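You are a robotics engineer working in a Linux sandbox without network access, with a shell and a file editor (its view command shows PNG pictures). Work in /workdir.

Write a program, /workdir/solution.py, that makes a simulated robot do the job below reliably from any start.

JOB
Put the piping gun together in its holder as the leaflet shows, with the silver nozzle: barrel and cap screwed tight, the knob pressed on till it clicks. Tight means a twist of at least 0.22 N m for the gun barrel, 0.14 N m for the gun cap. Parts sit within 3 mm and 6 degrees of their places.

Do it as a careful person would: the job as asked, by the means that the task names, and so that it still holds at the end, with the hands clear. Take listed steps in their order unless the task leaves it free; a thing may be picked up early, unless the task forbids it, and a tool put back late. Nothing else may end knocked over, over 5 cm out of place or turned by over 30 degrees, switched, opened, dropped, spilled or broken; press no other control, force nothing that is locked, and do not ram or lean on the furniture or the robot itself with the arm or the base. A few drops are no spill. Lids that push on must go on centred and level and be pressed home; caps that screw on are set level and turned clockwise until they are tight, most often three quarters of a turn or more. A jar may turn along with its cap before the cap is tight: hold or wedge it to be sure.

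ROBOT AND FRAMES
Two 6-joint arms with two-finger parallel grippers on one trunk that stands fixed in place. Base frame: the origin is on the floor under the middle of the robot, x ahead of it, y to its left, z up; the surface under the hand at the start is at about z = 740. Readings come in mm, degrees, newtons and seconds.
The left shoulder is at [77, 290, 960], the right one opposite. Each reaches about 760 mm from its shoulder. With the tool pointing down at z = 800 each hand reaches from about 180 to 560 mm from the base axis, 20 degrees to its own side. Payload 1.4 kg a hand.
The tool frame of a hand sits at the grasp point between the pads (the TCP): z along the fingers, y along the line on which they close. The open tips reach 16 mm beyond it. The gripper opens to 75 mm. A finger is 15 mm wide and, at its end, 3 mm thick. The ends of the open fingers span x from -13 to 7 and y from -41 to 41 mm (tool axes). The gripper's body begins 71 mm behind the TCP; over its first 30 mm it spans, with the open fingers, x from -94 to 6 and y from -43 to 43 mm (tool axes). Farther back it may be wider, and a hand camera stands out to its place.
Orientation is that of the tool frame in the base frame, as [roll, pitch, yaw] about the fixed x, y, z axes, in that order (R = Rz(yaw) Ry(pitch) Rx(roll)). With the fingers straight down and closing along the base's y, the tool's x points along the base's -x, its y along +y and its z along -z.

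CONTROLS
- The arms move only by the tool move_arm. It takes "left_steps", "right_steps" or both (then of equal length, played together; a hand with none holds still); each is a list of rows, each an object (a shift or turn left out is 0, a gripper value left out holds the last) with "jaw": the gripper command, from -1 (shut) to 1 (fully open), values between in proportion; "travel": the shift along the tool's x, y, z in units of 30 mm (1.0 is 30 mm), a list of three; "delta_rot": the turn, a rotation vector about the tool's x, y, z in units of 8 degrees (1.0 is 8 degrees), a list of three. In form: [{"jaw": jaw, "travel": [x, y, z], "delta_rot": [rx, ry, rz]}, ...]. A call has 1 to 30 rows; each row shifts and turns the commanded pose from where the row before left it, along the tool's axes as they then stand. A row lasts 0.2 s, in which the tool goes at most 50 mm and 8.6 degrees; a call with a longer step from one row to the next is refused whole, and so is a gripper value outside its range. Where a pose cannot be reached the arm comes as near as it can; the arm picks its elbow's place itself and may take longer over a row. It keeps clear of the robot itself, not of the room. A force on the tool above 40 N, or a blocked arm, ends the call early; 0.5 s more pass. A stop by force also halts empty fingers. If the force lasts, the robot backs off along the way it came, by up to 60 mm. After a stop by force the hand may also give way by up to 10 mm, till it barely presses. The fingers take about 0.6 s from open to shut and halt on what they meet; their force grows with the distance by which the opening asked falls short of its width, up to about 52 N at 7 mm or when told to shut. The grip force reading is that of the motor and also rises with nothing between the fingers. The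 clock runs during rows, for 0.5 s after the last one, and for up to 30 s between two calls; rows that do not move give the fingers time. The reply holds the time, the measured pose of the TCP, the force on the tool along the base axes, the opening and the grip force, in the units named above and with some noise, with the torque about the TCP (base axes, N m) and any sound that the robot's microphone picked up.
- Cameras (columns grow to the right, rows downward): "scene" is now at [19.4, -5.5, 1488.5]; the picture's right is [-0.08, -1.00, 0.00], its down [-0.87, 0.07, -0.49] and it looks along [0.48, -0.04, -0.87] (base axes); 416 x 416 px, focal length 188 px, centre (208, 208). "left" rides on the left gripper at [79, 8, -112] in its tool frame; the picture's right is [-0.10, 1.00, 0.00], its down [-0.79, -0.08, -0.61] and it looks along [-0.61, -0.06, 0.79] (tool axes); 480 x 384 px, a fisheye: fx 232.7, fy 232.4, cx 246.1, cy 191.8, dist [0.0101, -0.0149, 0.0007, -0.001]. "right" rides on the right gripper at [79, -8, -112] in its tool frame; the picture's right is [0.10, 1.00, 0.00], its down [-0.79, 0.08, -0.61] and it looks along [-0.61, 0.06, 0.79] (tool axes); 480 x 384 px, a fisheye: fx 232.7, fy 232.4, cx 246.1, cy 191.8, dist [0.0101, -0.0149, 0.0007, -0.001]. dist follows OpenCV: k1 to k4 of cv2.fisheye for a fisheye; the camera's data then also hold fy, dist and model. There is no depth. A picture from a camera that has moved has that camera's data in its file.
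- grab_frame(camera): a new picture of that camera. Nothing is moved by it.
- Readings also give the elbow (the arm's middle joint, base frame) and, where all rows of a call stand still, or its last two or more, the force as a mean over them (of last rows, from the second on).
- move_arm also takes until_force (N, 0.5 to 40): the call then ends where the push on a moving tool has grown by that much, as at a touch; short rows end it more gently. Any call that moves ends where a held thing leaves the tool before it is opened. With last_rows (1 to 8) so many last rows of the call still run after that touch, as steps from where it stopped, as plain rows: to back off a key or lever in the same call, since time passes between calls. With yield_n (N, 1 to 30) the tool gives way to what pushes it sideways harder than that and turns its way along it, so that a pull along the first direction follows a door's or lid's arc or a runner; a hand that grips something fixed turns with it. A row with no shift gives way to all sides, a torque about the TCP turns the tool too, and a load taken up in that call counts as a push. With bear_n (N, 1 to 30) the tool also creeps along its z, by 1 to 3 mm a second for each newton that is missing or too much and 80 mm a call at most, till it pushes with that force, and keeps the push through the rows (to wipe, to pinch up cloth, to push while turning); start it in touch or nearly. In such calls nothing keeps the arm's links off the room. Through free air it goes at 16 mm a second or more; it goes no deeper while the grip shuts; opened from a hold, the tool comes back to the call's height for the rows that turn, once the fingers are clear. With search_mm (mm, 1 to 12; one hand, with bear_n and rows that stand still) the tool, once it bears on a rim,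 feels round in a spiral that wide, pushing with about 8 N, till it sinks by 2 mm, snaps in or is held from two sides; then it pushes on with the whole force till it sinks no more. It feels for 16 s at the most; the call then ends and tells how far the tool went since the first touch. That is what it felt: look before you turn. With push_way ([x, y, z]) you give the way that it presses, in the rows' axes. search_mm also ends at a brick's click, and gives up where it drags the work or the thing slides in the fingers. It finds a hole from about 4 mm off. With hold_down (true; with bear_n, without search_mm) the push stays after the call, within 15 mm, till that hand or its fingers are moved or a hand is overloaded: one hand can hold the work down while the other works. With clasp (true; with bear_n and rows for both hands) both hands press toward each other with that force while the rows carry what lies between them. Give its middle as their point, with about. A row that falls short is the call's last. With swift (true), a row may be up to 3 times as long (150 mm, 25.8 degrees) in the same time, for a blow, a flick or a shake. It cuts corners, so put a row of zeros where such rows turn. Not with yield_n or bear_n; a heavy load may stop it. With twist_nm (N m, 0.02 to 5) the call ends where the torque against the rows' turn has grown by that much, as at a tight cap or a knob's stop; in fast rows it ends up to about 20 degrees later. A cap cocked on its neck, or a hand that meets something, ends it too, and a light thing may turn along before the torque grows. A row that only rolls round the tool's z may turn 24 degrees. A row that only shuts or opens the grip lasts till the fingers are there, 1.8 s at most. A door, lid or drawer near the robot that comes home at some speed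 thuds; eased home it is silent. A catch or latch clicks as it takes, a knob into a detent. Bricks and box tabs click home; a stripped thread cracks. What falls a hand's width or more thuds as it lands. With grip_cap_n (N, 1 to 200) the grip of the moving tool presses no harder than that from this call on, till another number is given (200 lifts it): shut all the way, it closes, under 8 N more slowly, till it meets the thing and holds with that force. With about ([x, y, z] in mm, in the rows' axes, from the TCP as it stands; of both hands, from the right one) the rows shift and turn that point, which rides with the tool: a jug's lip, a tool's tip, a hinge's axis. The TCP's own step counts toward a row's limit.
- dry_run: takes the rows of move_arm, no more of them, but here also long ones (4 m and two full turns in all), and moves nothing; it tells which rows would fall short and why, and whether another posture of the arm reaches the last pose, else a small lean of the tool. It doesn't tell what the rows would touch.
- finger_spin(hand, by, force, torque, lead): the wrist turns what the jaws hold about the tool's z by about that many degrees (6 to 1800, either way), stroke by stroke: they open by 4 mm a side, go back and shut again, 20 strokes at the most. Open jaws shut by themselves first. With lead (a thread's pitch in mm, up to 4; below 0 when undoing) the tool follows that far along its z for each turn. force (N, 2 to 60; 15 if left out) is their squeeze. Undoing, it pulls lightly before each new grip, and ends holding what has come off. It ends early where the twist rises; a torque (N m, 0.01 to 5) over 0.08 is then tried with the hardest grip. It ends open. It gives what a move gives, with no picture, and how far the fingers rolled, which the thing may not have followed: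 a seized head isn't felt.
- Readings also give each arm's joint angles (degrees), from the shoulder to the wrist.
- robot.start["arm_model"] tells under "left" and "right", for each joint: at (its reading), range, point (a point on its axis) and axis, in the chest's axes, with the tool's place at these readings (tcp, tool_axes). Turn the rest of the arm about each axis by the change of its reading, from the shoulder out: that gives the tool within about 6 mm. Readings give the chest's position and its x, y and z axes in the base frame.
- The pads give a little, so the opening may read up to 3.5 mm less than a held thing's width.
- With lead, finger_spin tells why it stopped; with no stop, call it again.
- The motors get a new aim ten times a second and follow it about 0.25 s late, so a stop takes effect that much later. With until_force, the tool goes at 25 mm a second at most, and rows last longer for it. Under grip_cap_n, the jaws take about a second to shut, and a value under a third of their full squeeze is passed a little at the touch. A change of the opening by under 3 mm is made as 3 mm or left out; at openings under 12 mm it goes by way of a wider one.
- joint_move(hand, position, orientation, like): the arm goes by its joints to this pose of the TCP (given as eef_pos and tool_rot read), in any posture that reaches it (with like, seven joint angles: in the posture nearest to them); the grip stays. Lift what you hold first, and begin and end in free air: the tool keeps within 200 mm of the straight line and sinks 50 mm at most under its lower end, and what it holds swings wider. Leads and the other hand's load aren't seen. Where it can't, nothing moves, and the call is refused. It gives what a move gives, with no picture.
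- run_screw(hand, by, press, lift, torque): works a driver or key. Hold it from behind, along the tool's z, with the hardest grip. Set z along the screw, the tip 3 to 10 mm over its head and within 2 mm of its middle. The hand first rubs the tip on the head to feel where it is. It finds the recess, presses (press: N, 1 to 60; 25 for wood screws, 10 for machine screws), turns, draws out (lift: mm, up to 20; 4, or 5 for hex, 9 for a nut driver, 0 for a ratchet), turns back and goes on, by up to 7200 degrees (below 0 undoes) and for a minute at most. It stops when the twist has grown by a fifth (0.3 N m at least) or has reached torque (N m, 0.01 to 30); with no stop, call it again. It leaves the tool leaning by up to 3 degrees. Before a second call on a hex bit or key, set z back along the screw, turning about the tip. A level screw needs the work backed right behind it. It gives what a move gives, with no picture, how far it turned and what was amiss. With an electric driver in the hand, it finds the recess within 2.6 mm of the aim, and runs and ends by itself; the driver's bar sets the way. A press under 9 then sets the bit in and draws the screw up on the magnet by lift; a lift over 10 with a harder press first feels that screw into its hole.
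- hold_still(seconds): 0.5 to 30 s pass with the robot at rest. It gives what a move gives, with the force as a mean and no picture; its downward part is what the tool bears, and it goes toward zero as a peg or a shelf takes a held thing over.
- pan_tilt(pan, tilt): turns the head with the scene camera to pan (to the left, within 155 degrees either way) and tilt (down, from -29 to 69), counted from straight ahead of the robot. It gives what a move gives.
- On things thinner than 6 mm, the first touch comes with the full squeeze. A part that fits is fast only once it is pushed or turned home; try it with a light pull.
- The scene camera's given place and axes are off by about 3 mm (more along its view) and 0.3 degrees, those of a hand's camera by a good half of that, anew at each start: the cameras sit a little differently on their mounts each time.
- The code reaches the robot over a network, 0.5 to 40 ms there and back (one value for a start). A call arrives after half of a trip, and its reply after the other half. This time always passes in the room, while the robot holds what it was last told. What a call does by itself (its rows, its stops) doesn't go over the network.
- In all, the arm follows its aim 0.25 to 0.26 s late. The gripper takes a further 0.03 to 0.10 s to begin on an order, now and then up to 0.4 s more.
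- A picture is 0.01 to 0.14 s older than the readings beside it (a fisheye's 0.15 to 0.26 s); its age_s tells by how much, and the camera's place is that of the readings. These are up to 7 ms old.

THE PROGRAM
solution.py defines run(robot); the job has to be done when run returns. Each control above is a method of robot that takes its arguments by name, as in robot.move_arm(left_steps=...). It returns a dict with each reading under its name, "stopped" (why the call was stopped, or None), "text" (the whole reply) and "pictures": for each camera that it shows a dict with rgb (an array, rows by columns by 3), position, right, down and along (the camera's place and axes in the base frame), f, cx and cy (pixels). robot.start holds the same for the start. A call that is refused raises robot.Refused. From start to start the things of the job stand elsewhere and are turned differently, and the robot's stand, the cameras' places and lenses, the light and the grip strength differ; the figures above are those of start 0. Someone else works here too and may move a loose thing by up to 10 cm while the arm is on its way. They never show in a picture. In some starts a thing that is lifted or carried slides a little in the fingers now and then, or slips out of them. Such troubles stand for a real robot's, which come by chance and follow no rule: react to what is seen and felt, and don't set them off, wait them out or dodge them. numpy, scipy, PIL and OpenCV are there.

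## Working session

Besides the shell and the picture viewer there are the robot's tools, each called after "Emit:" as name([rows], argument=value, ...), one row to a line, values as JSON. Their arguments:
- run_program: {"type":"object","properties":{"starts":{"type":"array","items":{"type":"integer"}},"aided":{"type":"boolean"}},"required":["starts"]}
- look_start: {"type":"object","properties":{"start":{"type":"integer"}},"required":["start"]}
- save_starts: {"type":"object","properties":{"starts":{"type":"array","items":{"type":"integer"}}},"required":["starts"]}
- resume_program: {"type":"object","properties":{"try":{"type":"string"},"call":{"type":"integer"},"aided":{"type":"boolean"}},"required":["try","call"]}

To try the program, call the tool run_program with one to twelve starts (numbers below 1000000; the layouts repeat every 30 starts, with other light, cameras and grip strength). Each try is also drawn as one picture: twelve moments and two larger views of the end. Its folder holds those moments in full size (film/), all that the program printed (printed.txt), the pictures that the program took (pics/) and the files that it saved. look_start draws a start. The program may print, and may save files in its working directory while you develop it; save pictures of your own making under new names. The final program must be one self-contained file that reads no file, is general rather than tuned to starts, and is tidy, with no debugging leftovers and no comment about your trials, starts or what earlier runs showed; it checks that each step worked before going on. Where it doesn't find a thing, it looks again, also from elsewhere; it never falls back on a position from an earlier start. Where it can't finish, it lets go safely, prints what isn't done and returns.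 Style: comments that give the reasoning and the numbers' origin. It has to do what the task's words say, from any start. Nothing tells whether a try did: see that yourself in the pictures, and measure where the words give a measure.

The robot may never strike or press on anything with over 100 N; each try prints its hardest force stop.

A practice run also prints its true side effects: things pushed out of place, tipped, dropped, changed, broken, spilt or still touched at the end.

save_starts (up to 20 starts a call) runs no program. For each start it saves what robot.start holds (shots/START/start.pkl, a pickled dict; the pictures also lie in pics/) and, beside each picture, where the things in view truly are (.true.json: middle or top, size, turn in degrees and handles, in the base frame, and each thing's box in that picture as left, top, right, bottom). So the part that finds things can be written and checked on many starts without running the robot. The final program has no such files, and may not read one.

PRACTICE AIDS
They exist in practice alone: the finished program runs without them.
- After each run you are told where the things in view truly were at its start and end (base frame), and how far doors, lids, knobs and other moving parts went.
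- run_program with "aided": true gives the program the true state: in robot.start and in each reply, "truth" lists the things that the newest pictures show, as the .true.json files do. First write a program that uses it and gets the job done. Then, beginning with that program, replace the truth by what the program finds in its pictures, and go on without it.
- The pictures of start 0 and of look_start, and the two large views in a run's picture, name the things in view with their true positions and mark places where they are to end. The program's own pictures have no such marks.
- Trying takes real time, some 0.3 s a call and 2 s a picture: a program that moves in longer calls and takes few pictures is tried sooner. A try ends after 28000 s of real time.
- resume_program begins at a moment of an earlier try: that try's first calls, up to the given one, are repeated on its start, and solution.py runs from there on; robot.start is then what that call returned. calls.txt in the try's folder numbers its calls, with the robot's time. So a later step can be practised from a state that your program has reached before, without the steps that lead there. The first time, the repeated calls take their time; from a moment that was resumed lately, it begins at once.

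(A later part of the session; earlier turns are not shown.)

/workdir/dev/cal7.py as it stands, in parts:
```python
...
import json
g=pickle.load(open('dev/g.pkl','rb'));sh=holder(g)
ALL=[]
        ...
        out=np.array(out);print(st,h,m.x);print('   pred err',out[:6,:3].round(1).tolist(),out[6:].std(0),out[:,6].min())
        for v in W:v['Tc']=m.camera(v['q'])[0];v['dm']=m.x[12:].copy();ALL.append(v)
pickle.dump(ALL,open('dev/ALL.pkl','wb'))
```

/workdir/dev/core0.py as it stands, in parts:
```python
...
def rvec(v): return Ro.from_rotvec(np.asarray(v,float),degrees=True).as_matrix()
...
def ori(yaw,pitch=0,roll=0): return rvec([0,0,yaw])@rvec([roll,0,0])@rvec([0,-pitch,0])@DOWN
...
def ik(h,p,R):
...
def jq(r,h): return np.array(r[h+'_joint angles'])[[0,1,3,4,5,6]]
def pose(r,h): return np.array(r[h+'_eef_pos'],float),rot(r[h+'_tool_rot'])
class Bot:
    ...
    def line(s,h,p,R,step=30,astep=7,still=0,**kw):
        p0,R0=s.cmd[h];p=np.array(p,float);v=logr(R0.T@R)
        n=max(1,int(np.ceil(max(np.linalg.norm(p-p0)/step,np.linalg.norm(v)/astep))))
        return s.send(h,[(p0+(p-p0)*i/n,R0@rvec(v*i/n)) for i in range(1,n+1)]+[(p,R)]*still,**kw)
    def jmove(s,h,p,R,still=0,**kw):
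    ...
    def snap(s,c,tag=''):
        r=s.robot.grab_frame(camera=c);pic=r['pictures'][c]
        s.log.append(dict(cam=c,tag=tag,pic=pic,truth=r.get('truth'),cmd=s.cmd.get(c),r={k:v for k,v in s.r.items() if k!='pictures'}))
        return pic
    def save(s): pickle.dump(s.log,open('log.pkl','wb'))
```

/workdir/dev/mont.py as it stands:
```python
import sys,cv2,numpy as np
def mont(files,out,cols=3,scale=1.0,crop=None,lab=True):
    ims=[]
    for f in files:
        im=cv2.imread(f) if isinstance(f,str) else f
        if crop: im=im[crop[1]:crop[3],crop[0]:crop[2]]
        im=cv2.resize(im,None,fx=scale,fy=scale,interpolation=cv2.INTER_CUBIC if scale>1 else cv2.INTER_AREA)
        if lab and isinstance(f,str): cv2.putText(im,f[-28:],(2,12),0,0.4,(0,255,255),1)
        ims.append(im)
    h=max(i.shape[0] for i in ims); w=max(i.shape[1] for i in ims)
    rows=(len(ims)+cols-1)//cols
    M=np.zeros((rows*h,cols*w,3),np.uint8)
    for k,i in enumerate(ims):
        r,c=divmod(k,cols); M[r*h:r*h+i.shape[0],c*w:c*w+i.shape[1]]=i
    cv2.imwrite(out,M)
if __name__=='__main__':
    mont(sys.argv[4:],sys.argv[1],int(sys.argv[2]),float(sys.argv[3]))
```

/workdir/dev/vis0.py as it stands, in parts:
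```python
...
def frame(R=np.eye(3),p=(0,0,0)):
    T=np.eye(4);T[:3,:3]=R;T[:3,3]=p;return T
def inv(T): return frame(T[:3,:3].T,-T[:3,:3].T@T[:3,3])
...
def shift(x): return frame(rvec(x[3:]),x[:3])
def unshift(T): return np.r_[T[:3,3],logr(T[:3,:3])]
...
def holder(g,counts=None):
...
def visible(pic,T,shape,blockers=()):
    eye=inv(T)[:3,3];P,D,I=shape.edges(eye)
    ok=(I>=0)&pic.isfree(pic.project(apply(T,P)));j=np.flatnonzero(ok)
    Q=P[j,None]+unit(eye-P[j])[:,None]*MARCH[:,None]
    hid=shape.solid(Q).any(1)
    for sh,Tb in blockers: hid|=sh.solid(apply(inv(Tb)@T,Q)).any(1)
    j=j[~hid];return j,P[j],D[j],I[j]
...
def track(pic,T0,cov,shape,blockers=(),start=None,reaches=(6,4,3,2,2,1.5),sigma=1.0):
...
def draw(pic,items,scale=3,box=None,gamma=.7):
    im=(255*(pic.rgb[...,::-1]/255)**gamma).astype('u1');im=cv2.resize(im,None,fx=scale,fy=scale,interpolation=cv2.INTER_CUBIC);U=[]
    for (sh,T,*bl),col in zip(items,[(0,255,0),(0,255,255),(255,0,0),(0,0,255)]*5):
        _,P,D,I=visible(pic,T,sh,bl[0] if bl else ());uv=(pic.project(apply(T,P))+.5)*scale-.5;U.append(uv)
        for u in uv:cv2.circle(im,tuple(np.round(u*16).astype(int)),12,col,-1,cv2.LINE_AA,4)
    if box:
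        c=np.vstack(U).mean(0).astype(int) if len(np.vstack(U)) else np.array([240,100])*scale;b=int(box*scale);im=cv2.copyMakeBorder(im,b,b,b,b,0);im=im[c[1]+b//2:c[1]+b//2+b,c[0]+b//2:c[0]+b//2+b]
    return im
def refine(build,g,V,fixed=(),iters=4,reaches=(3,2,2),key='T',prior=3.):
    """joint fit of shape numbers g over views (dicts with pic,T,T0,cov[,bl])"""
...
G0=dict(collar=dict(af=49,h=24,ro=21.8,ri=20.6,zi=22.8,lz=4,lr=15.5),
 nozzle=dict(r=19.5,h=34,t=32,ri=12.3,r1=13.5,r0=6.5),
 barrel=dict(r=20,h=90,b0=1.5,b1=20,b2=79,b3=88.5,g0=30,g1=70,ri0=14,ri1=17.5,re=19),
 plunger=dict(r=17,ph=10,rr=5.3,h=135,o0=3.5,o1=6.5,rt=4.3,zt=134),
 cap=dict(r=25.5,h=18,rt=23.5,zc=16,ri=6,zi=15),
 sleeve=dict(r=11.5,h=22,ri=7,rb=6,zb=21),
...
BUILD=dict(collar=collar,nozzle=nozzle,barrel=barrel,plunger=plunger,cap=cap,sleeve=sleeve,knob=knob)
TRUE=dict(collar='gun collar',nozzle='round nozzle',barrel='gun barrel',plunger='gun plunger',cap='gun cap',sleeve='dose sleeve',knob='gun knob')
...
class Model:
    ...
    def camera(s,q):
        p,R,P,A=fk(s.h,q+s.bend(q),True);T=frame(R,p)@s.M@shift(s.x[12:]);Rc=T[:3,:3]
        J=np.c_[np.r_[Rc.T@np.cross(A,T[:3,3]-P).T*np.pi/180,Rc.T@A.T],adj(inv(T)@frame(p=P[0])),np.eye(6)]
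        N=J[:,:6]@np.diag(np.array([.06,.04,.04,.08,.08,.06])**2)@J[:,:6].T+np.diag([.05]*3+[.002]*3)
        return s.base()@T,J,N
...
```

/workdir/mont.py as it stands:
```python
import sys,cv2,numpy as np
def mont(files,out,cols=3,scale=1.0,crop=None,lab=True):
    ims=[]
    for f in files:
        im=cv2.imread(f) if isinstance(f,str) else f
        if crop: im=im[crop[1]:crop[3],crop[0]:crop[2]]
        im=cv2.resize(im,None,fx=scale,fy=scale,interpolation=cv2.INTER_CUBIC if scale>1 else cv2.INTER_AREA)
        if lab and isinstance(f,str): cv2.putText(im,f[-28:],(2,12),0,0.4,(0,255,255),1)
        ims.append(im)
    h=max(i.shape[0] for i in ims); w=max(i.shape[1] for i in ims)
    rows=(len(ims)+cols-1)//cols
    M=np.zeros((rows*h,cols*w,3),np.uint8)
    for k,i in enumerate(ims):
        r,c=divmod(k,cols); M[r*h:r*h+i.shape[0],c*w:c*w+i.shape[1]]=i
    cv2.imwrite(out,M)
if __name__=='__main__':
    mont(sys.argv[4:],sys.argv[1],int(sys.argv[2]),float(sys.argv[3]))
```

```bash
cd /workdir; cat >> dev/cal7.py <<'E'
E
python3 - <<'E'
import re
s=open('/workdir/dev/cal7.py').read()
s=s.replace("        for v in W:","        q=ik(h,pp,R);print('   start tcp err',(m.camera(q)[0]@inv(M@shift(m.x[12:])))[:3,3]-pp)\n        for v in W:")
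open('/workdir/dev/cal7.py','w').write(s)
E
python3 dev/cal7.py | grep start
cat > dev/cal8.py <<'E'
from vis0 import *
from mont import mont
ALL=pickle.load(open('dev/ALL.pkl','rb'));HS=holder(pickle.load(open('dev/g.pkl','rb')));G={};ims=[]
for name,build in BUILD.items():
    V=[];sh=build(G0[name])
    for v in ALL:
        t=v['T'][TRUE[name]];c=np.array(t['centre']);R=rvec([0,0,t['yaw']])
        cands=[frame(R,[c[0],c[1],740])]
        if name=='collar':cands=[frame(rvec([0,0,t['yaw']+a]),[c[0],c[1],740]) for a in(30,)]
        if name=='barrel':cands=[frame(rvec([0,0,t['yaw']+a])@rvec([0,90,0]),c)@frame(p=[0,0,-45]) for a in(0,180)]
        best=None
        for W in cands:
            T0=inv(v['Tc'])@W;dist=np.linalg.norm(T0[:3,3])
            if dist>(260 if name in('plunger','barrel','nozzle') else 210):continue
            bl=[(HS,inv(v['Tc'])@v['H'])];j=visible(v['pic'],T0,sh,bl)[0]
            if len(j)<.35*len(sh.P):continue
            cov=np.diag(np.array([1.2,1.2,.6,.2,.2,.5])**2) if name!='barrel' else np.diag(np.array([.6,1.2,1.2,.5,.2,.2])**2)
            T,info,sc,m=track(v['pic'],T0,cov*(1 if name!='collar' else 4),sh,bl,reaches=(4,3,2,2))
            if best is None or sc>best['score']:best=dict(pic=v['pic'],T=T,T0=T0,cov=cov,bl=bl,score=sc,dist=dist,k=[id(W) for W in cands].index(id(W)))
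        if best:V.append(best)
    print(name,len(V),np.round([v['score'] for v in V[:20]],2),[v['k'] for v in V[:20]] if name=='barrel' else '')
    import io,contextlib
    with contextlib.redirect_stdout(io.StringIO()) as o: G[name]=refine(build,G0[name],V,fixed=('g0','g1','zi') if name in('barrel','cap') else (),iters=8,prior=.4)
    print(o.getvalue().splitlines()[-1]);print('  offs',np.mean([unshift(inv(v['T0'])@v['T']) for v in V],0))
    V.sort(key=lambda v:v['dist']);sh=build(G[name])
    ims+=[draw(v['pic'],[(sh,v['T'],v['bl'])],*((4,100) if name not in('barrel','plunger') else (2,200))) for v in V[:2]]
pickle.dump(G,open('dev/G.pkl','wb'));mont(ims,'v/a.png',4)
E
python3 dev/cal8.py
```

```text
   start tcp err [-1.18  0.02 -1.24]
   start tcp err [-2.72  6.24  0.54]
   start tcp err [-0.55  0.34 -1.27]
   start tcp err [0.14 1.03 1.43]
   start tcp err [ 0.66  4.12 -0.67]
   start tcp err [  1.85 -10.02   0.72]
   start tcp err [ 0.6   3.23 -4.47]
   start tcp err [ 2.43  5.27 -2.42]
collar 3 [0.76 0.68 0.56] 
7 0.806 3 {'af': 49.06, 'h': 21.91, 'ro': 20.91, 'ri': 20.54, 'zi': 21.34, 'lz': 3.93, 'lr': 15.05}
  offs [-0.01 -0.17  0.09  0.03 -0.07  0.21]
nozzle 27 [0.87 0.82 0.71 0.86 0.88 0.78 0.77 0.73 0.98 0.72 0.83 0.81 0.65 0.54 0.83 0.95 0.79 0.78 0.81 1.  ] 
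7 0.811 27 {'r': 19.51, 'h': 32.79, 't': 31.14, 'ri': 12.26, 'r1': 14.21, 'r0': 6.12}
  offs [-0.21  0.14  0.    0.01 -0.01 -0.  ]
barrel 54 [0.75 0.66 0.8  0.73 0.76 0.66 0.73 0.62 0.69 0.69 0.74 0.74 0.77 0.75 0.63 0.68 0.72 0.73 0.82 0.7 ] [0, 1, 0, 1, 1, 1, 0, 1, 1, 1, 0, 0, 0, 0, 1, 1, 0, 0, 0, 0]
7 0.726 54 {'r': 20.15, 'h': 89.22, 'b0': 1.83, 'b1': 19.79, 'b2': 77.32, 'b3': 87.17, 'g0': 30.0, 'g1': 70.0, 'ri0': 12.96, 'ri1': 18.92, 're': 19.27}
  offs [ 0.2  -0.36 -0.36 -0.12 -0.    0.  ]
plunger 30 [0.74 0.72 0.58 0.61 0.73 0.42 0.52 0.62 0.07 0.62 0.07 0.07 0.52 0.59 0.75 0.61 0.62 0.72 0.68 0.78] 
7 0.795 26 {'r': 16.98, 'ph': 10.73, 'rr': 5.98, 'h': 133.08, 'o0': 4.67, 'o1': 8.15, 'rt': 4.7, 'zt': 134.0}
  offs [ 0.28 -0.13  0.06  0.02  0.   -0.  ]
cap 3 [0.62 0.73 0.98] 
7 0.836 3 {'r': 25.85, 'h': 17.22, 'rt': 23.88, 'zc': 16.0, 'ri': 6.52, 'zi': 15.0}
  offs [-0.34 -1.06 -0.13  0.02  0.01  0.  ]
sleeve 4 [0.98 0.94 0.73 0.93] 
7 0.921 4 {'r': 11.25, 'h': 21.58, 'ri': 6.93, 'rb': 6.51, 'zb': 20.75}
  offs [ 0.31  0.02 -0.1   0.01  0.02  0.  ]
knob 8 [0.73 0.86 0.77 0.59 0.58 0.79 0.64 0.71] 
7 0.744 8 {'r': 16.85, 'h': 22.2, 'rt': 13.95, 'zc': 19.1, 'zs': 9.18, 'rs': 12.25}
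  offs [ 0.16 -0.34 -0.15  0.02  0.01 -0.  ]
```

View /workdir/v/a.png

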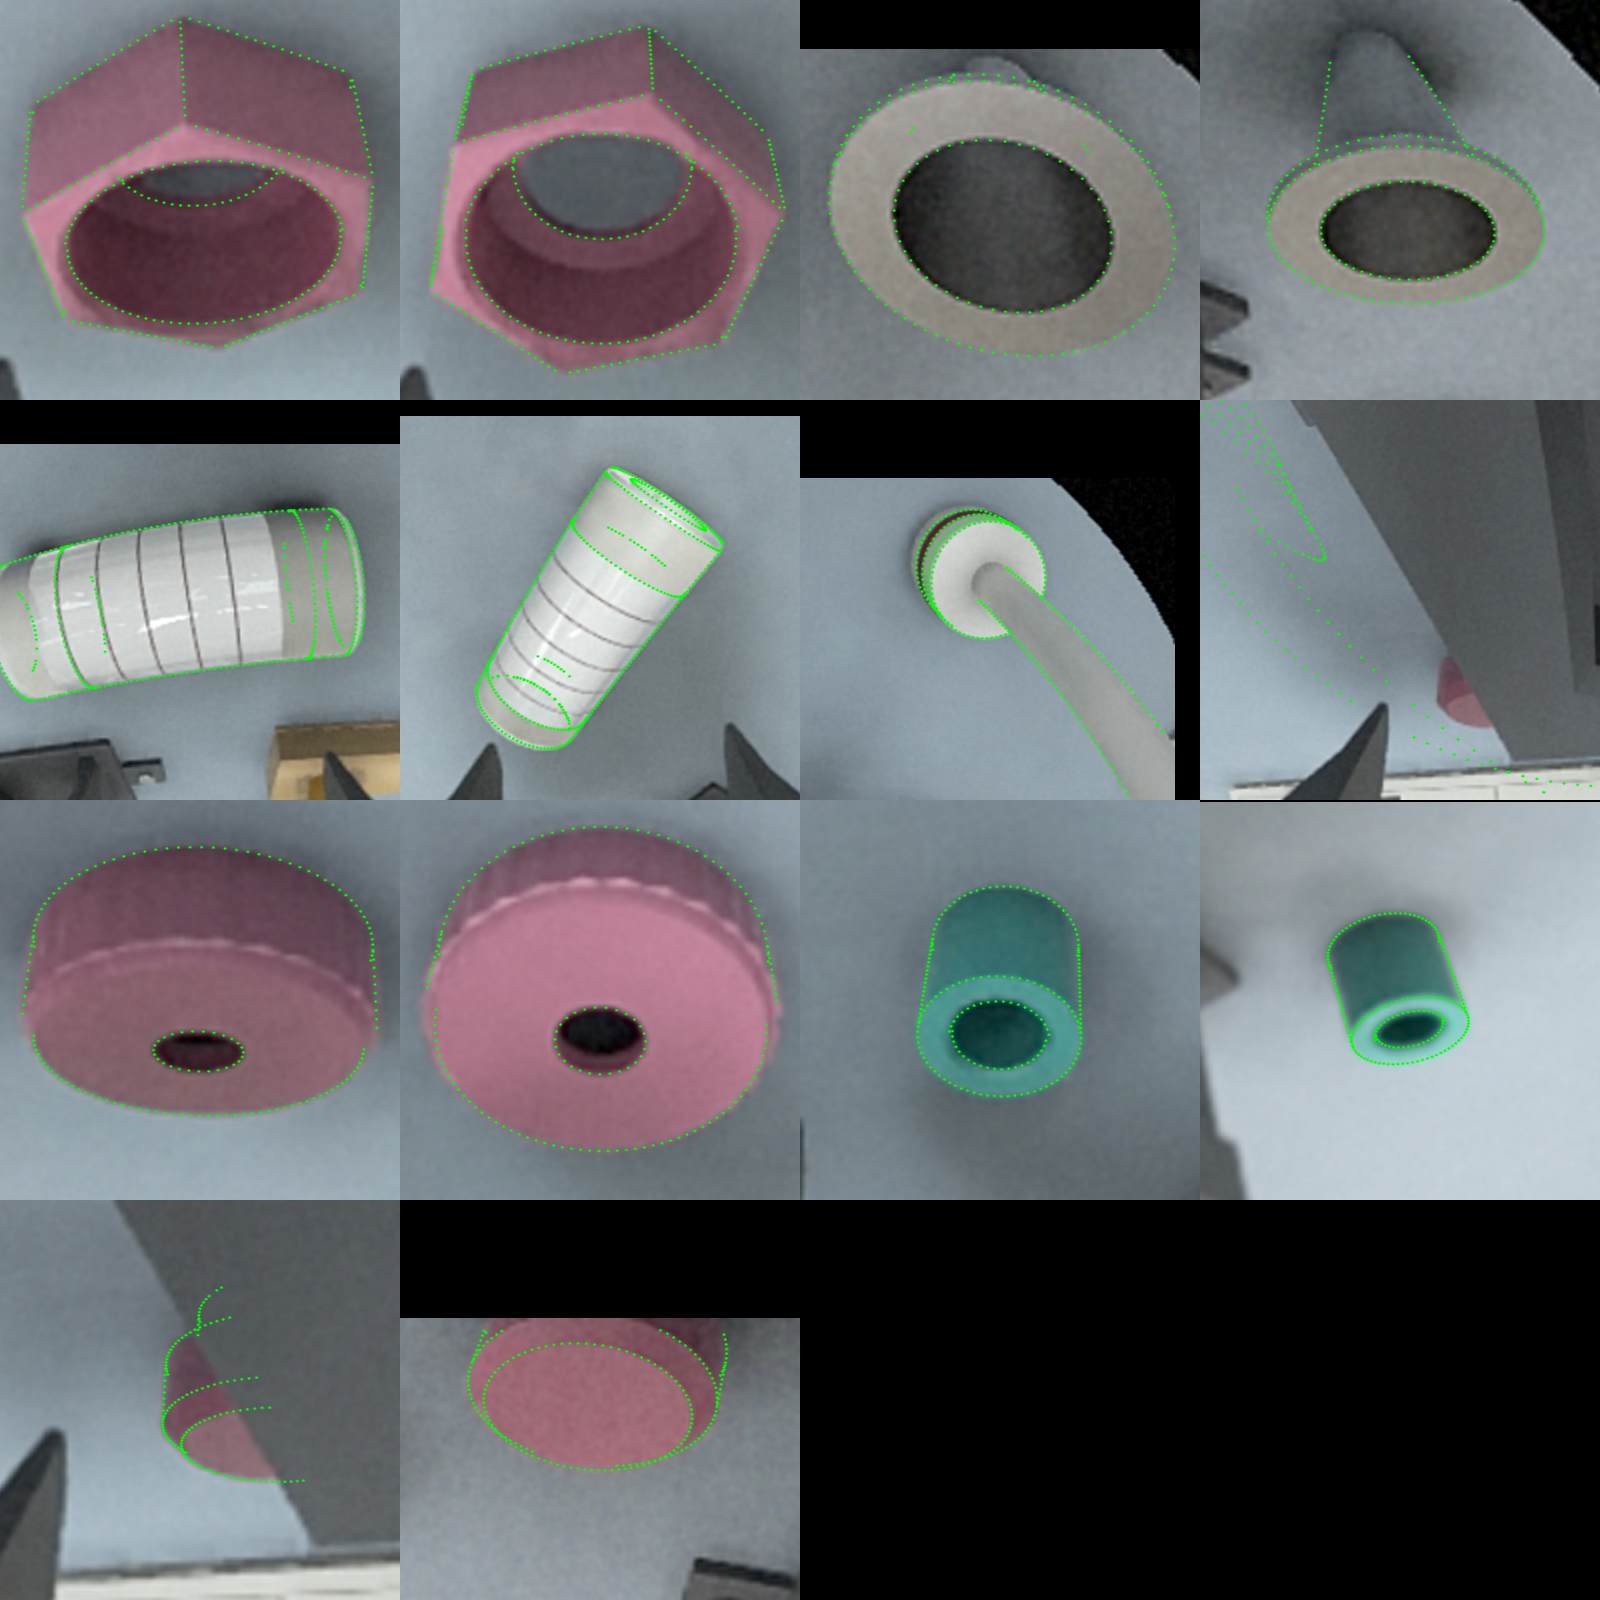

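```bash
cd /workdir; cat > dev/e3.py <<'E'
def run(robot):
    b=Bot(robot);h='right'
    def show(tag=''):
        r=b.r;print(tag,'t',r['t'],'p',pose(r,h)[0],'dp',pose(r,h)[0]-b.cmd[h][0],'dq',jq(r,h)-ik(h,*b.cmd[h]),'F',r[h+'_contact_force'],r[h+'_wrist_torque'],r[h+'_width'],r[h+'_grip_force'],r['stopped'])
    b.jmove('left',[230,500,1000],ori(45,10))
    R=ori(-10,20)
    b.jmove(h,[440,-60,950],R);b.jmove(h,[440,0,870],R,still=1);b.snap(h)
    # grip the holder's top plate from outside: a fixed thing to load the arm against
    b.jmove(h,[440,-22,850],R,jaw=-1,still=3);show()
    b.line(h,[440,-22,815],R,step=5,still=2);show()
    for i in range(8):
        b.line(h,b.cmd[h][0]-[0,0,3],R,still=2);show('down')
    b.line(h,[440,-22,850],R,still=2);show('up')
    b.line(h,[440,-22,780],R,step=5,until_force=5);show('until');print(b.r['text'][:300])
    b.line(h,*b.cmd[h],still=2);show('still')
    b.line(h,b.cmd[h][0]+[0,0,30],R,still=2);show('up30')
    b.cmd[h]=pose(b.r,h)
    for i in range(25):
        v=np.random.default_rng(i).normal(size=6)*[3,3,0,1.2,1.2,2]*(i>8)
        b.line(h,np.array([440,-22,815-2.5*min(i,9)])+v[:3],rvec(v[3:])@R,still=3);show('r')
    b.line(h,[440,-22,850],R,still=2);show('up')
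    b.save()
E
cat dev/core0.py dev/e3.py > solution.py
```

```text
(no output)
```

Emit:
run_program(starts=[0])

```text
start 0: the program ran to its end; ended at 60 s after 44 calls; force stops 0; side effects: none; picture: runs/007_start0/film.png
truly, at the start (base frame, mm): gun collar middle [531.0, 153.0, 752.0], turned -13.0 degrees; round nozzle middle [599.0, 1.0, 757.0], turned -54.0 degrees; gun plunger middle [312.0, -96.0, 807.0], turned -128.0 degrees; dose sleeve middle [398.0, -134.0, 751.0], turned -141.0 degrees; gun barrel middle [290.0, 85.0, 760.0], turned -85.0 degrees; gun cap middle [374.0, -243.0, 749.0], turned 12.0 degrees; gun knob middle [538.0, -53.0, 752.0], turned -97.0 degrees; star nozzle middle [425.0, 154.0, 762.0], turned -90.0 degrees; nozzle block middle [425.0, 190.0, 750.0], turned -90.0 degrees; mill crank middle [340.0, 490.0, 749.0], turned 0.0 degrees
truly, at the end (base frame, mm): gun collar middle [531.0, 153.0, 752.0], turned -13.0 degrees; round nozzle middle [599.0, 1.0, 757.0], turned -54.0 degrees; gun plunger middle [312.0, -96.0, 807.0], turned -128.0 degrees; dose sleeve middle [398.0, -134.0, 751.0], turned -141.0 degrees; gun barrel middle [290.0, 85.0, 760.0], turned -85.0 degrees; gun cap middle [374.0, -243.0, 749.0], turned 12.0 degrees; gun knob middle [538.0, -53.0, 752.0], turned -97.0 degrees; star nozzle middle [425.0, 154.0, 762.0], turned -90.0 degrees; nozzle block middle [425.0, 190.0, 750.0], turned -90.0 degrees; mill crank middle [340.0, 490.0, 749.0], turned 0.0 degrees; thumb nut middle [330.0, 575.0, 748.0], turned -90.0 degrees; thumb nut middle [330.0, 635.0, 748.0], turned -90.0 degrees; long shaft roller middle [453.0, 532.0, 770.0], turned 16.0 degrees; leaflet middle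 [766.0, -77.0, 873.0], turned -88.0 degrees; roller rest middle [495.0, 555.0, 747.0], turned -90.0 degrees; short shaft roller middle [537.0, 555.0, 770.0], turned 1.0 degrees
6.8 None
r t 38.6 p [439.9 -19.4 801.9] dp [2.31 1.87 9.4 ] dq [-0.01 -1.35  0.21 -0.21  0.05 -0.29] F [-1.7, -0.6, 0.2] [-0.03, -0.04, 0.02] 0.0 36.5 None
r t 40.0 p [439.4 -19.3 801.7] dp [2.71 4.88 9.2 ] dq [-0.09 -0.84 -0.56  0.29 -0.9   0.13] F [1.1, 1.2, 2.6] [0.02, 0.03, 0.02] 0.0 36.4 None
r t 41.3 p [440.4 -17.  802. ] dp [0.3  0.92 9.5 ] dq [-0.06 -1.47  0.43  0.13 -0.41 -0.18] F [-0.2, -0.9, 0.4] [0.01, 0.05, 0.03] 0.0 36.7 None
r t 42.7 p [440.  -15.6 800.9] dp [0.02 3.26 8.4 ] dq [ 0.35 -1.28  0.36 -0.11  0.13 -0.12] F [-1.0, -1.3, 0.7] [0.01, -0.01, -0.01] 0.0 36.2 None
r t 44.0 p [441.2 -17.9 800.8] dp [-4.28 13.33  8.3 ] dq [ 0.93 -0.81 -0.43  0.26 -1.76  0.54] F [-1.8, 2.2, 0.8] [0.0, -0.04, 0.0] 0.0 36.6 None
r t 45.4 p [441.2 -18.2 801.8] dp [-0.89  6.74  9.3 ] dq [ 0.18 -1.09 -0.38  0.46 -1.45  0.5 ] F [-0.9, -0.6, -0.1] [0.07, 0.01, -0.02] 0.0 36.6 None
r t 46.7 p [441.1 -18.6 801.3] dp [5.39 6.21 8.8 ] dq [ 0.26 -0.68 -0.69 -0.32  0.13  0.08] F [1.7, 1.7, 1.4] [-0.03, 0.01, -0.01] 0.0 36.6 None
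r t 48.1 p [440.1 -17.5 801.8] dp [1.88 2.61 9.3 ] dq [ 0.14 -1.01 -0.3   0.34  0.16 -0.3 ] F [-0.9, -1.1, 0.8] [-0.05, 0.01, 0.03] 0.0 36.7 None
r t 49.4 p [441.8 -17.3 801.4] dp [-1.5   3.68  8.9 ] dq [ 0.11 -0.7  -1.09  1.81 -1.03  0.18] F [-0.1, 0.7, 1.4] [0.02, 0.0, -0.03] 0.0 36.7 None
r t 50.8 p [441.5 -19.7 802.3] dp [2.8  5.69 9.8 ] dq [ 0.23 -1.2  -0.17 -0.32 -0.23  0.38] F [-0.9, 0.6, 0.5] [0.02, -0.03, -0.02] 0.0 37.1 None
r t 52.1 p [441.2 -17.  802.4] dp [2.31 2.02 9.9 ] dq [-0.15 -1.29  0.02  0.09 -0.56 -0.48] F [0.0, 0.2, 1.6] [0.01, -0.03, 0.01] 0.0 36.7 None
r t 53.5 p [441.6 -17.5 802.1] dp [2.68 0.89 9.6 ] dq [-0.02 -0.81 -0.89  1.19  0.18  0.03] F [0.5, 0.4, 1.6] [-0.02, -0.01, -0.03] 0.0 36.2 None
r t 54.8 p [442.3 -16.3 800.8] dp [1.22 1.17 8.3 ] dq [ 0.09 -0.79 -0.67  1.08  0.15 -0.33] F [-0.8, 1.1, 1.8] [-0.02, -0.03, -0.04] 0.0 37.0 None
r t 56.2 p [439.7 -19.7 802.5] dp [ 3.89  5.91 10.  ] dq [ 0.18 -0.91 -0.53 -0.11 -0.43 -0.08] F [-1.3, -0.6, 0.3] [0.06, -0.05, -0.02] 0.0 36.3 None
r t 57.5 p [440.  -18.9 803.1] dp [-1.66  2.45 10.6 ] dq [ 0.03 -1.67  0.48  0.28 -1.1  -0.33] F [-1.1, -1.6, 1.3] [0.05, 0.01, 0.01] 0.0 36.7 None
r t 58.9 p [442.  -19.2 802.1] dp [-2.05  1.77  9.6 ] dq [ 0.35 -0.98 -0.58  1.66 -0.04 -0.12] F [-0.8, 0.7, 1.9] [-0.06, 0.01, -0.01] 0.0 36.3 None
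up t 60.2 p [439.2 -20.2 852. ] dp [-0.8  1.8  2. ] dq [ 0.32 -0.3   0.06 -0.07  0.17  0.19] F [0.1, 0.7, 0.5] [0.02, -0.01, 0.03] 0.0 36.6 None
```

```bash
cd /workdir; head -24 runs/007_start0/printed.txt
```

```text
 t 6.9 p [438.2 -21.9 845.7] dp [-1.8  0.1 -4.3] dq [ 0.22  0.4   0.26 -0.07  0.07  0.19] F [0.1, 0.4, -0.4] [-0.02, 0.0, -0.03] 0.0 36.9 None
 t 9.2 p [440.2 -20.7 818.6] dp [0.2 1.3 3.6] dq [ 0.12 -0.33 -0.22  0.35  0.07  0.19] F [-0.1, -0.8, 0.2] [-0.01, 0.02, -0.02] 0.0 36.3 None
down t 10.4 p [440.3 -20.4 817.1] dp [0.3 1.6 5.1] dq [ 0.12 -0.48 -0.3   0.37  0.07  0.19] F [0.1, 0.3, 0.0] [-0.04, 0.0, -0.02] 0.0 36.9 None
down t 11.5 p [440.1 -21.1 812.6] dp [0.1 0.9 3.6] dq [ 0.12 -0.44 -0.06  0.3   0.07  0.19] F [-0.5, -0.3, -0.3] [0.03, 0.02, 0.02] 0.0 37.0 None
down t 12.7 p [440.3 -20.9 810.1] dp [0.3 1.1 4.1] dq [ 0.12 -0.41 -0.32  0.52  0.07  0.19] F [-0.5, -0.9, 0.2] [0.02, 0.04, 0.0] 0.0 36.7 None
down t 13.8 p [440.1 -21.3 806. ] dp [0.1 0.7 3. ] dq [ 0.12 -0.38 -0.06  0.24  0.07  0.19] F [0.2, -0.1, 0.2] [-0.03, 0.03, 0.02] 0.0 36.2 None
down t 15.0 p [439.8 -21.3 803.7] dp [-0.2  0.7  3.7] dq [ 0.12 -0.46 -0.1   0.35  0.07  0.19] F [-0.1, 0.0, 0.3] [-0.01, 0.01, -0.02] 0.0 37.2 None
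down t 16.1 p [439.9 -21.2 803.4] dp [-0.1  0.8  6.4] dq [ 0.12 -0.64 -0.33  0.76  0.07  0.19] F [-0.8, -0.8, 2.2] [0.0, 0.03, 0.0] 0.0 36.2 None
down t 17.3 p [440.  -21.1 803.3] dp [0.  0.9 9.3] dq [ 0.12 -0.92 -0.55  1.27  0.07  0.19] F [-0.7, -0.6, 3.3] [-0.01, 0.02, -0.02] 0.0 36.5 None
down t 18.4 p [440.1 -21.2 803.2] dp [ 0.1  0.8 12.2] dq [ 0.12 -1.22 -0.76  1.77  0.07  0.19] F [-0.8, -0.7, 3.4] [-0.01, 0.0, -0.02] 0.0 36.3 None
up t 19.8 p [439.2 -22.9 846.7] dp [-0.8 -0.9 -3.3] dq [ 0.02  0.3   0.26 -0.17  0.07  0.09] F [0.5, -0.4, 0.0] [0.03, -0.01, 0.0] 0.0 36.4 None
STOPPED stopped in row 13 (right hand): the force on the tool changed by as much as was asked; the commanded pose now lies on the row's line, as far along as the tool got
until t 22.8 p [439.7 -21.1 804.5] dp [-0.3  0.9 24.5] dq [ 0.12 -2.23 -1.96  4.39  0.07  0.09] F [-0.4, -0.2, -0.1] [0.02, -0.04, 0.0] 0.0 36.7 stopped in row 13 (right hand): the force on the tool changed by as much as was asked; the commanded pose now lies on the row's line, as far along as the tool got
t: 22.8
left_eef_pos: [230.5, 499.7, 998.6]
left_tool_rot: [179.8, 9.8, -134.8]
left_contact_force: [-0.6, -0.9, -0.7]
left_wrist_torque: [0.01, 0.01, 0.03]
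left_width: 75.0
left_grip_force: 0.1
left_joint angles: [-49.2, -1.5, 0.0, 100.9, 70.7, 89.5, -3.9]
left_elbow: [69.0, 309.9, 1224.1]
right_ee
still t 24.0 p [439.7 -21.1 804.4] dp [-0.3  0.9 24.4] dq [ 0.12 -2.23 -1.96  4.39  0.07  0.09] F [-1.5, -0.3, 0.6] [-0.06, 0.01, 0.01] 0.0 36.4 None
```

```bash
cd /workdir; ls; ls dev runs; cat dev/core0.py
```

```text
dev
kin0.py
mont.py
pics
runs
shots
solution.py
start0
v
dev:
ALL.pkl
G.pkl
V.pkl
V2.pkl
V3.pkl
ba0.py
cal1.py
cal2.py
cal3.py
cal4.py
cal5.py
cal6.py
cal7.py
cal8.py
core0.py
e1.py
e2.py
e3.py
fing.py
g.pkl
mont.py
rows.pkl
vis0.py

runs:
002_start1
004_start0
005_start0
006_start0
006_start10
006_start22
006_start3
007_start0
import numpy as np, pickle, cv2
from scipy.spatial.transform import Rotation as Ro
np.set_printoptions(precision=2,suppress=True,linewidth=200)
def rot(rpy): return Ro.from_euler('xyz',rpy,degrees=True).as_matrix()
def rvec(v): return Ro.from_rotvec(np.asarray(v,float),degrees=True).as_matrix()
def logr(R): return Ro.from_matrix(R).as_rotvec(degrees=True)
DOWN=np.diag([-1.,1,-1])
def ori(yaw,pitch=0,roll=0): return rvec([0,0,yaw])@rvec([roll,0,0])@rvec([0,-pitch,0])@DOWN
SIDE={'left':1,'right':-1}
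LO=np.array([-148,-88,2,-88,2,-118.]);HI=np.array([173,118,175,88,178,118.])
def fk(h,q,full=False):
    s=SIDE[h]
    R=rvec([0,0,-s*q[0]]);p=np.array([60,300*s,960.])+R@[20,0,0]
    P=[np.array([60,300*s,960.]),p];A=[np.array([0,0,-s]),R[:,1]]
    R=R@rvec([0,q[1],0]);p=p+R@[0,0,264];P.append(p);A.append(R[:,1])
    R=R@rvec([0,q[2]-90,0]);p=p+R@[245,0,60];P.append(p);A.append(R[:,1])
    R=R@rvec([0,q[3]-90,0]);p=p+R@[0,0,-74];P.append(p);A.append(s*R[:,0])
    R=R@rvec([s*(q[4]-90),0,0]);P.append(p);A.append(s*R[:,2])
    R=R@rvec([0,0,s*q[5]]);p=p+R@[-44,0,-166.3]
    if full: return p,R@DOWN,np.array(P),np.array(A)
    return p,R@DOWN
def ik(h,p,R):
    s=SIDE[h]
    w=p-44*R[:,0]-166.3*R[:,2]-[60,300*s,960]
    az=np.degrees(np.arctan2(w[1],w[0]));B=rvec([0,0,az]);w=B.T@w;Rl=B.T@R@DOWN
    a,b,c=Ro.from_matrix(Rl).as_euler('YXZ',degrees=True)
    t=np.radians(a)
    x=w[0]+74*np.sin(t)-20;z=w[2]+74*np.cos(t)
    L=np.hypot(245,60);d=np.hypot(x,z)
    if d>=264+L or d<30: return None
    q2=90-np.degrees(np.arctan2(z,x)+np.arccos((264**2+d*d-L*L)/(2*264*d)))
    el=180-np.degrees(np.arccos((264**2+L*L-d*d)/(2*264*L)))
    q4=el+np.degrees(np.arctan2(60,245))
    return np.array([-s*az,q2,q4,a+180-q2-q4,90+s*b,s*c])
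def margin(q): return -99 if q is None else min((q-LO).min(),(HI-q).min(),q[2]-25)
def jq(r,h): return np.array(r[h+'_joint angles'])[[0,1,3,4,5,6]]
def pose(r,h): return np.array(r[h+'_eef_pos'],float),rot(r[h+'_tool_rot'])
class Bot:
    def __init__(s,robot):
        s.robot=robot;s.r=robot.start;s.log=[]
        s.cmd={h:pose(s.r,h) for h in SIDE}
    def rows(s,h,poses):
        rows=[];p0,R0=s.cmd[h]
        for p,R in poses:
            rows.append({'travel':list(R0.T@(p-p0)/30),'delta_rot':list(logr(R0.T@R)/8)});p0,R0=p,R
        s.cmd[h]=(p0,R0)
        return rows
    def send(s,h,poses,jaw=None,**kw):
        for k in range(0,len(poses),30):
            rows=s.rows(h,poses[k:k+30])
            if jaw is not None: rows[0]['jaw']=jaw
            s.r=s.robot.move_arm(**{h+'_steps':rows},**kw)
            if s.r['stopped']: print('STOPPED',s.r['stopped']);break
        s.log.append(dict(h=h,cmd=s.cmd[h],r={k:v for k,v in s.r.items() if k not in('pictures',)}))
        return s.r
    def line(s,h,p,R,step=30,astep=7,still=0,**kw):
        p0,R0=s.cmd[h];p=np.array(p,float);v=logr(R0.T@R)
        n=max(1,int(np.ceil(max(np.linalg.norm(p-p0)/step,np.linalg.norm(v)/astep))))
        return s.send(h,[(p0+(p-p0)*i/n,R0@rvec(v*i/n)) for i in range(1,n+1)]+[(p,R)]*still,**kw)
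    def jmove(s,h,p,R,still=0,**kw):
        q0=ik(h,*s.cmd[h]);q1=ik(h,np.array(p,float),R)
        assert margin(q1)>0,(p,q1)
        n=1
        while True:
            ps=[fk(h,q0+(q1-q0)*i/n) for i in range(n+1)]
            if all(np.linalg.norm(a[0]-b[0])<40 and np.linalg.norm(logr(a[1].T@b[1]))<8 for a,b in zip(ps,ps[1:])):break
            n+=1
        return s.send(h,ps[1:]+ps[-1:]*still,**kw)
    def snap(s,c,tag=''):
        r=s.robot.grab_frame(camera=c);pic=r['pictures'][c]
        s.log.append(dict(cam=c,tag=tag,pic=pic,truth=r.get('truth'),cmd=s.cmd.get(c),r={k:v for k,v in s.r.items() if k!='pictures'}))
        return pic
    def save(s): pickle.dump(s.log,open('log.pkl','wb'))
```

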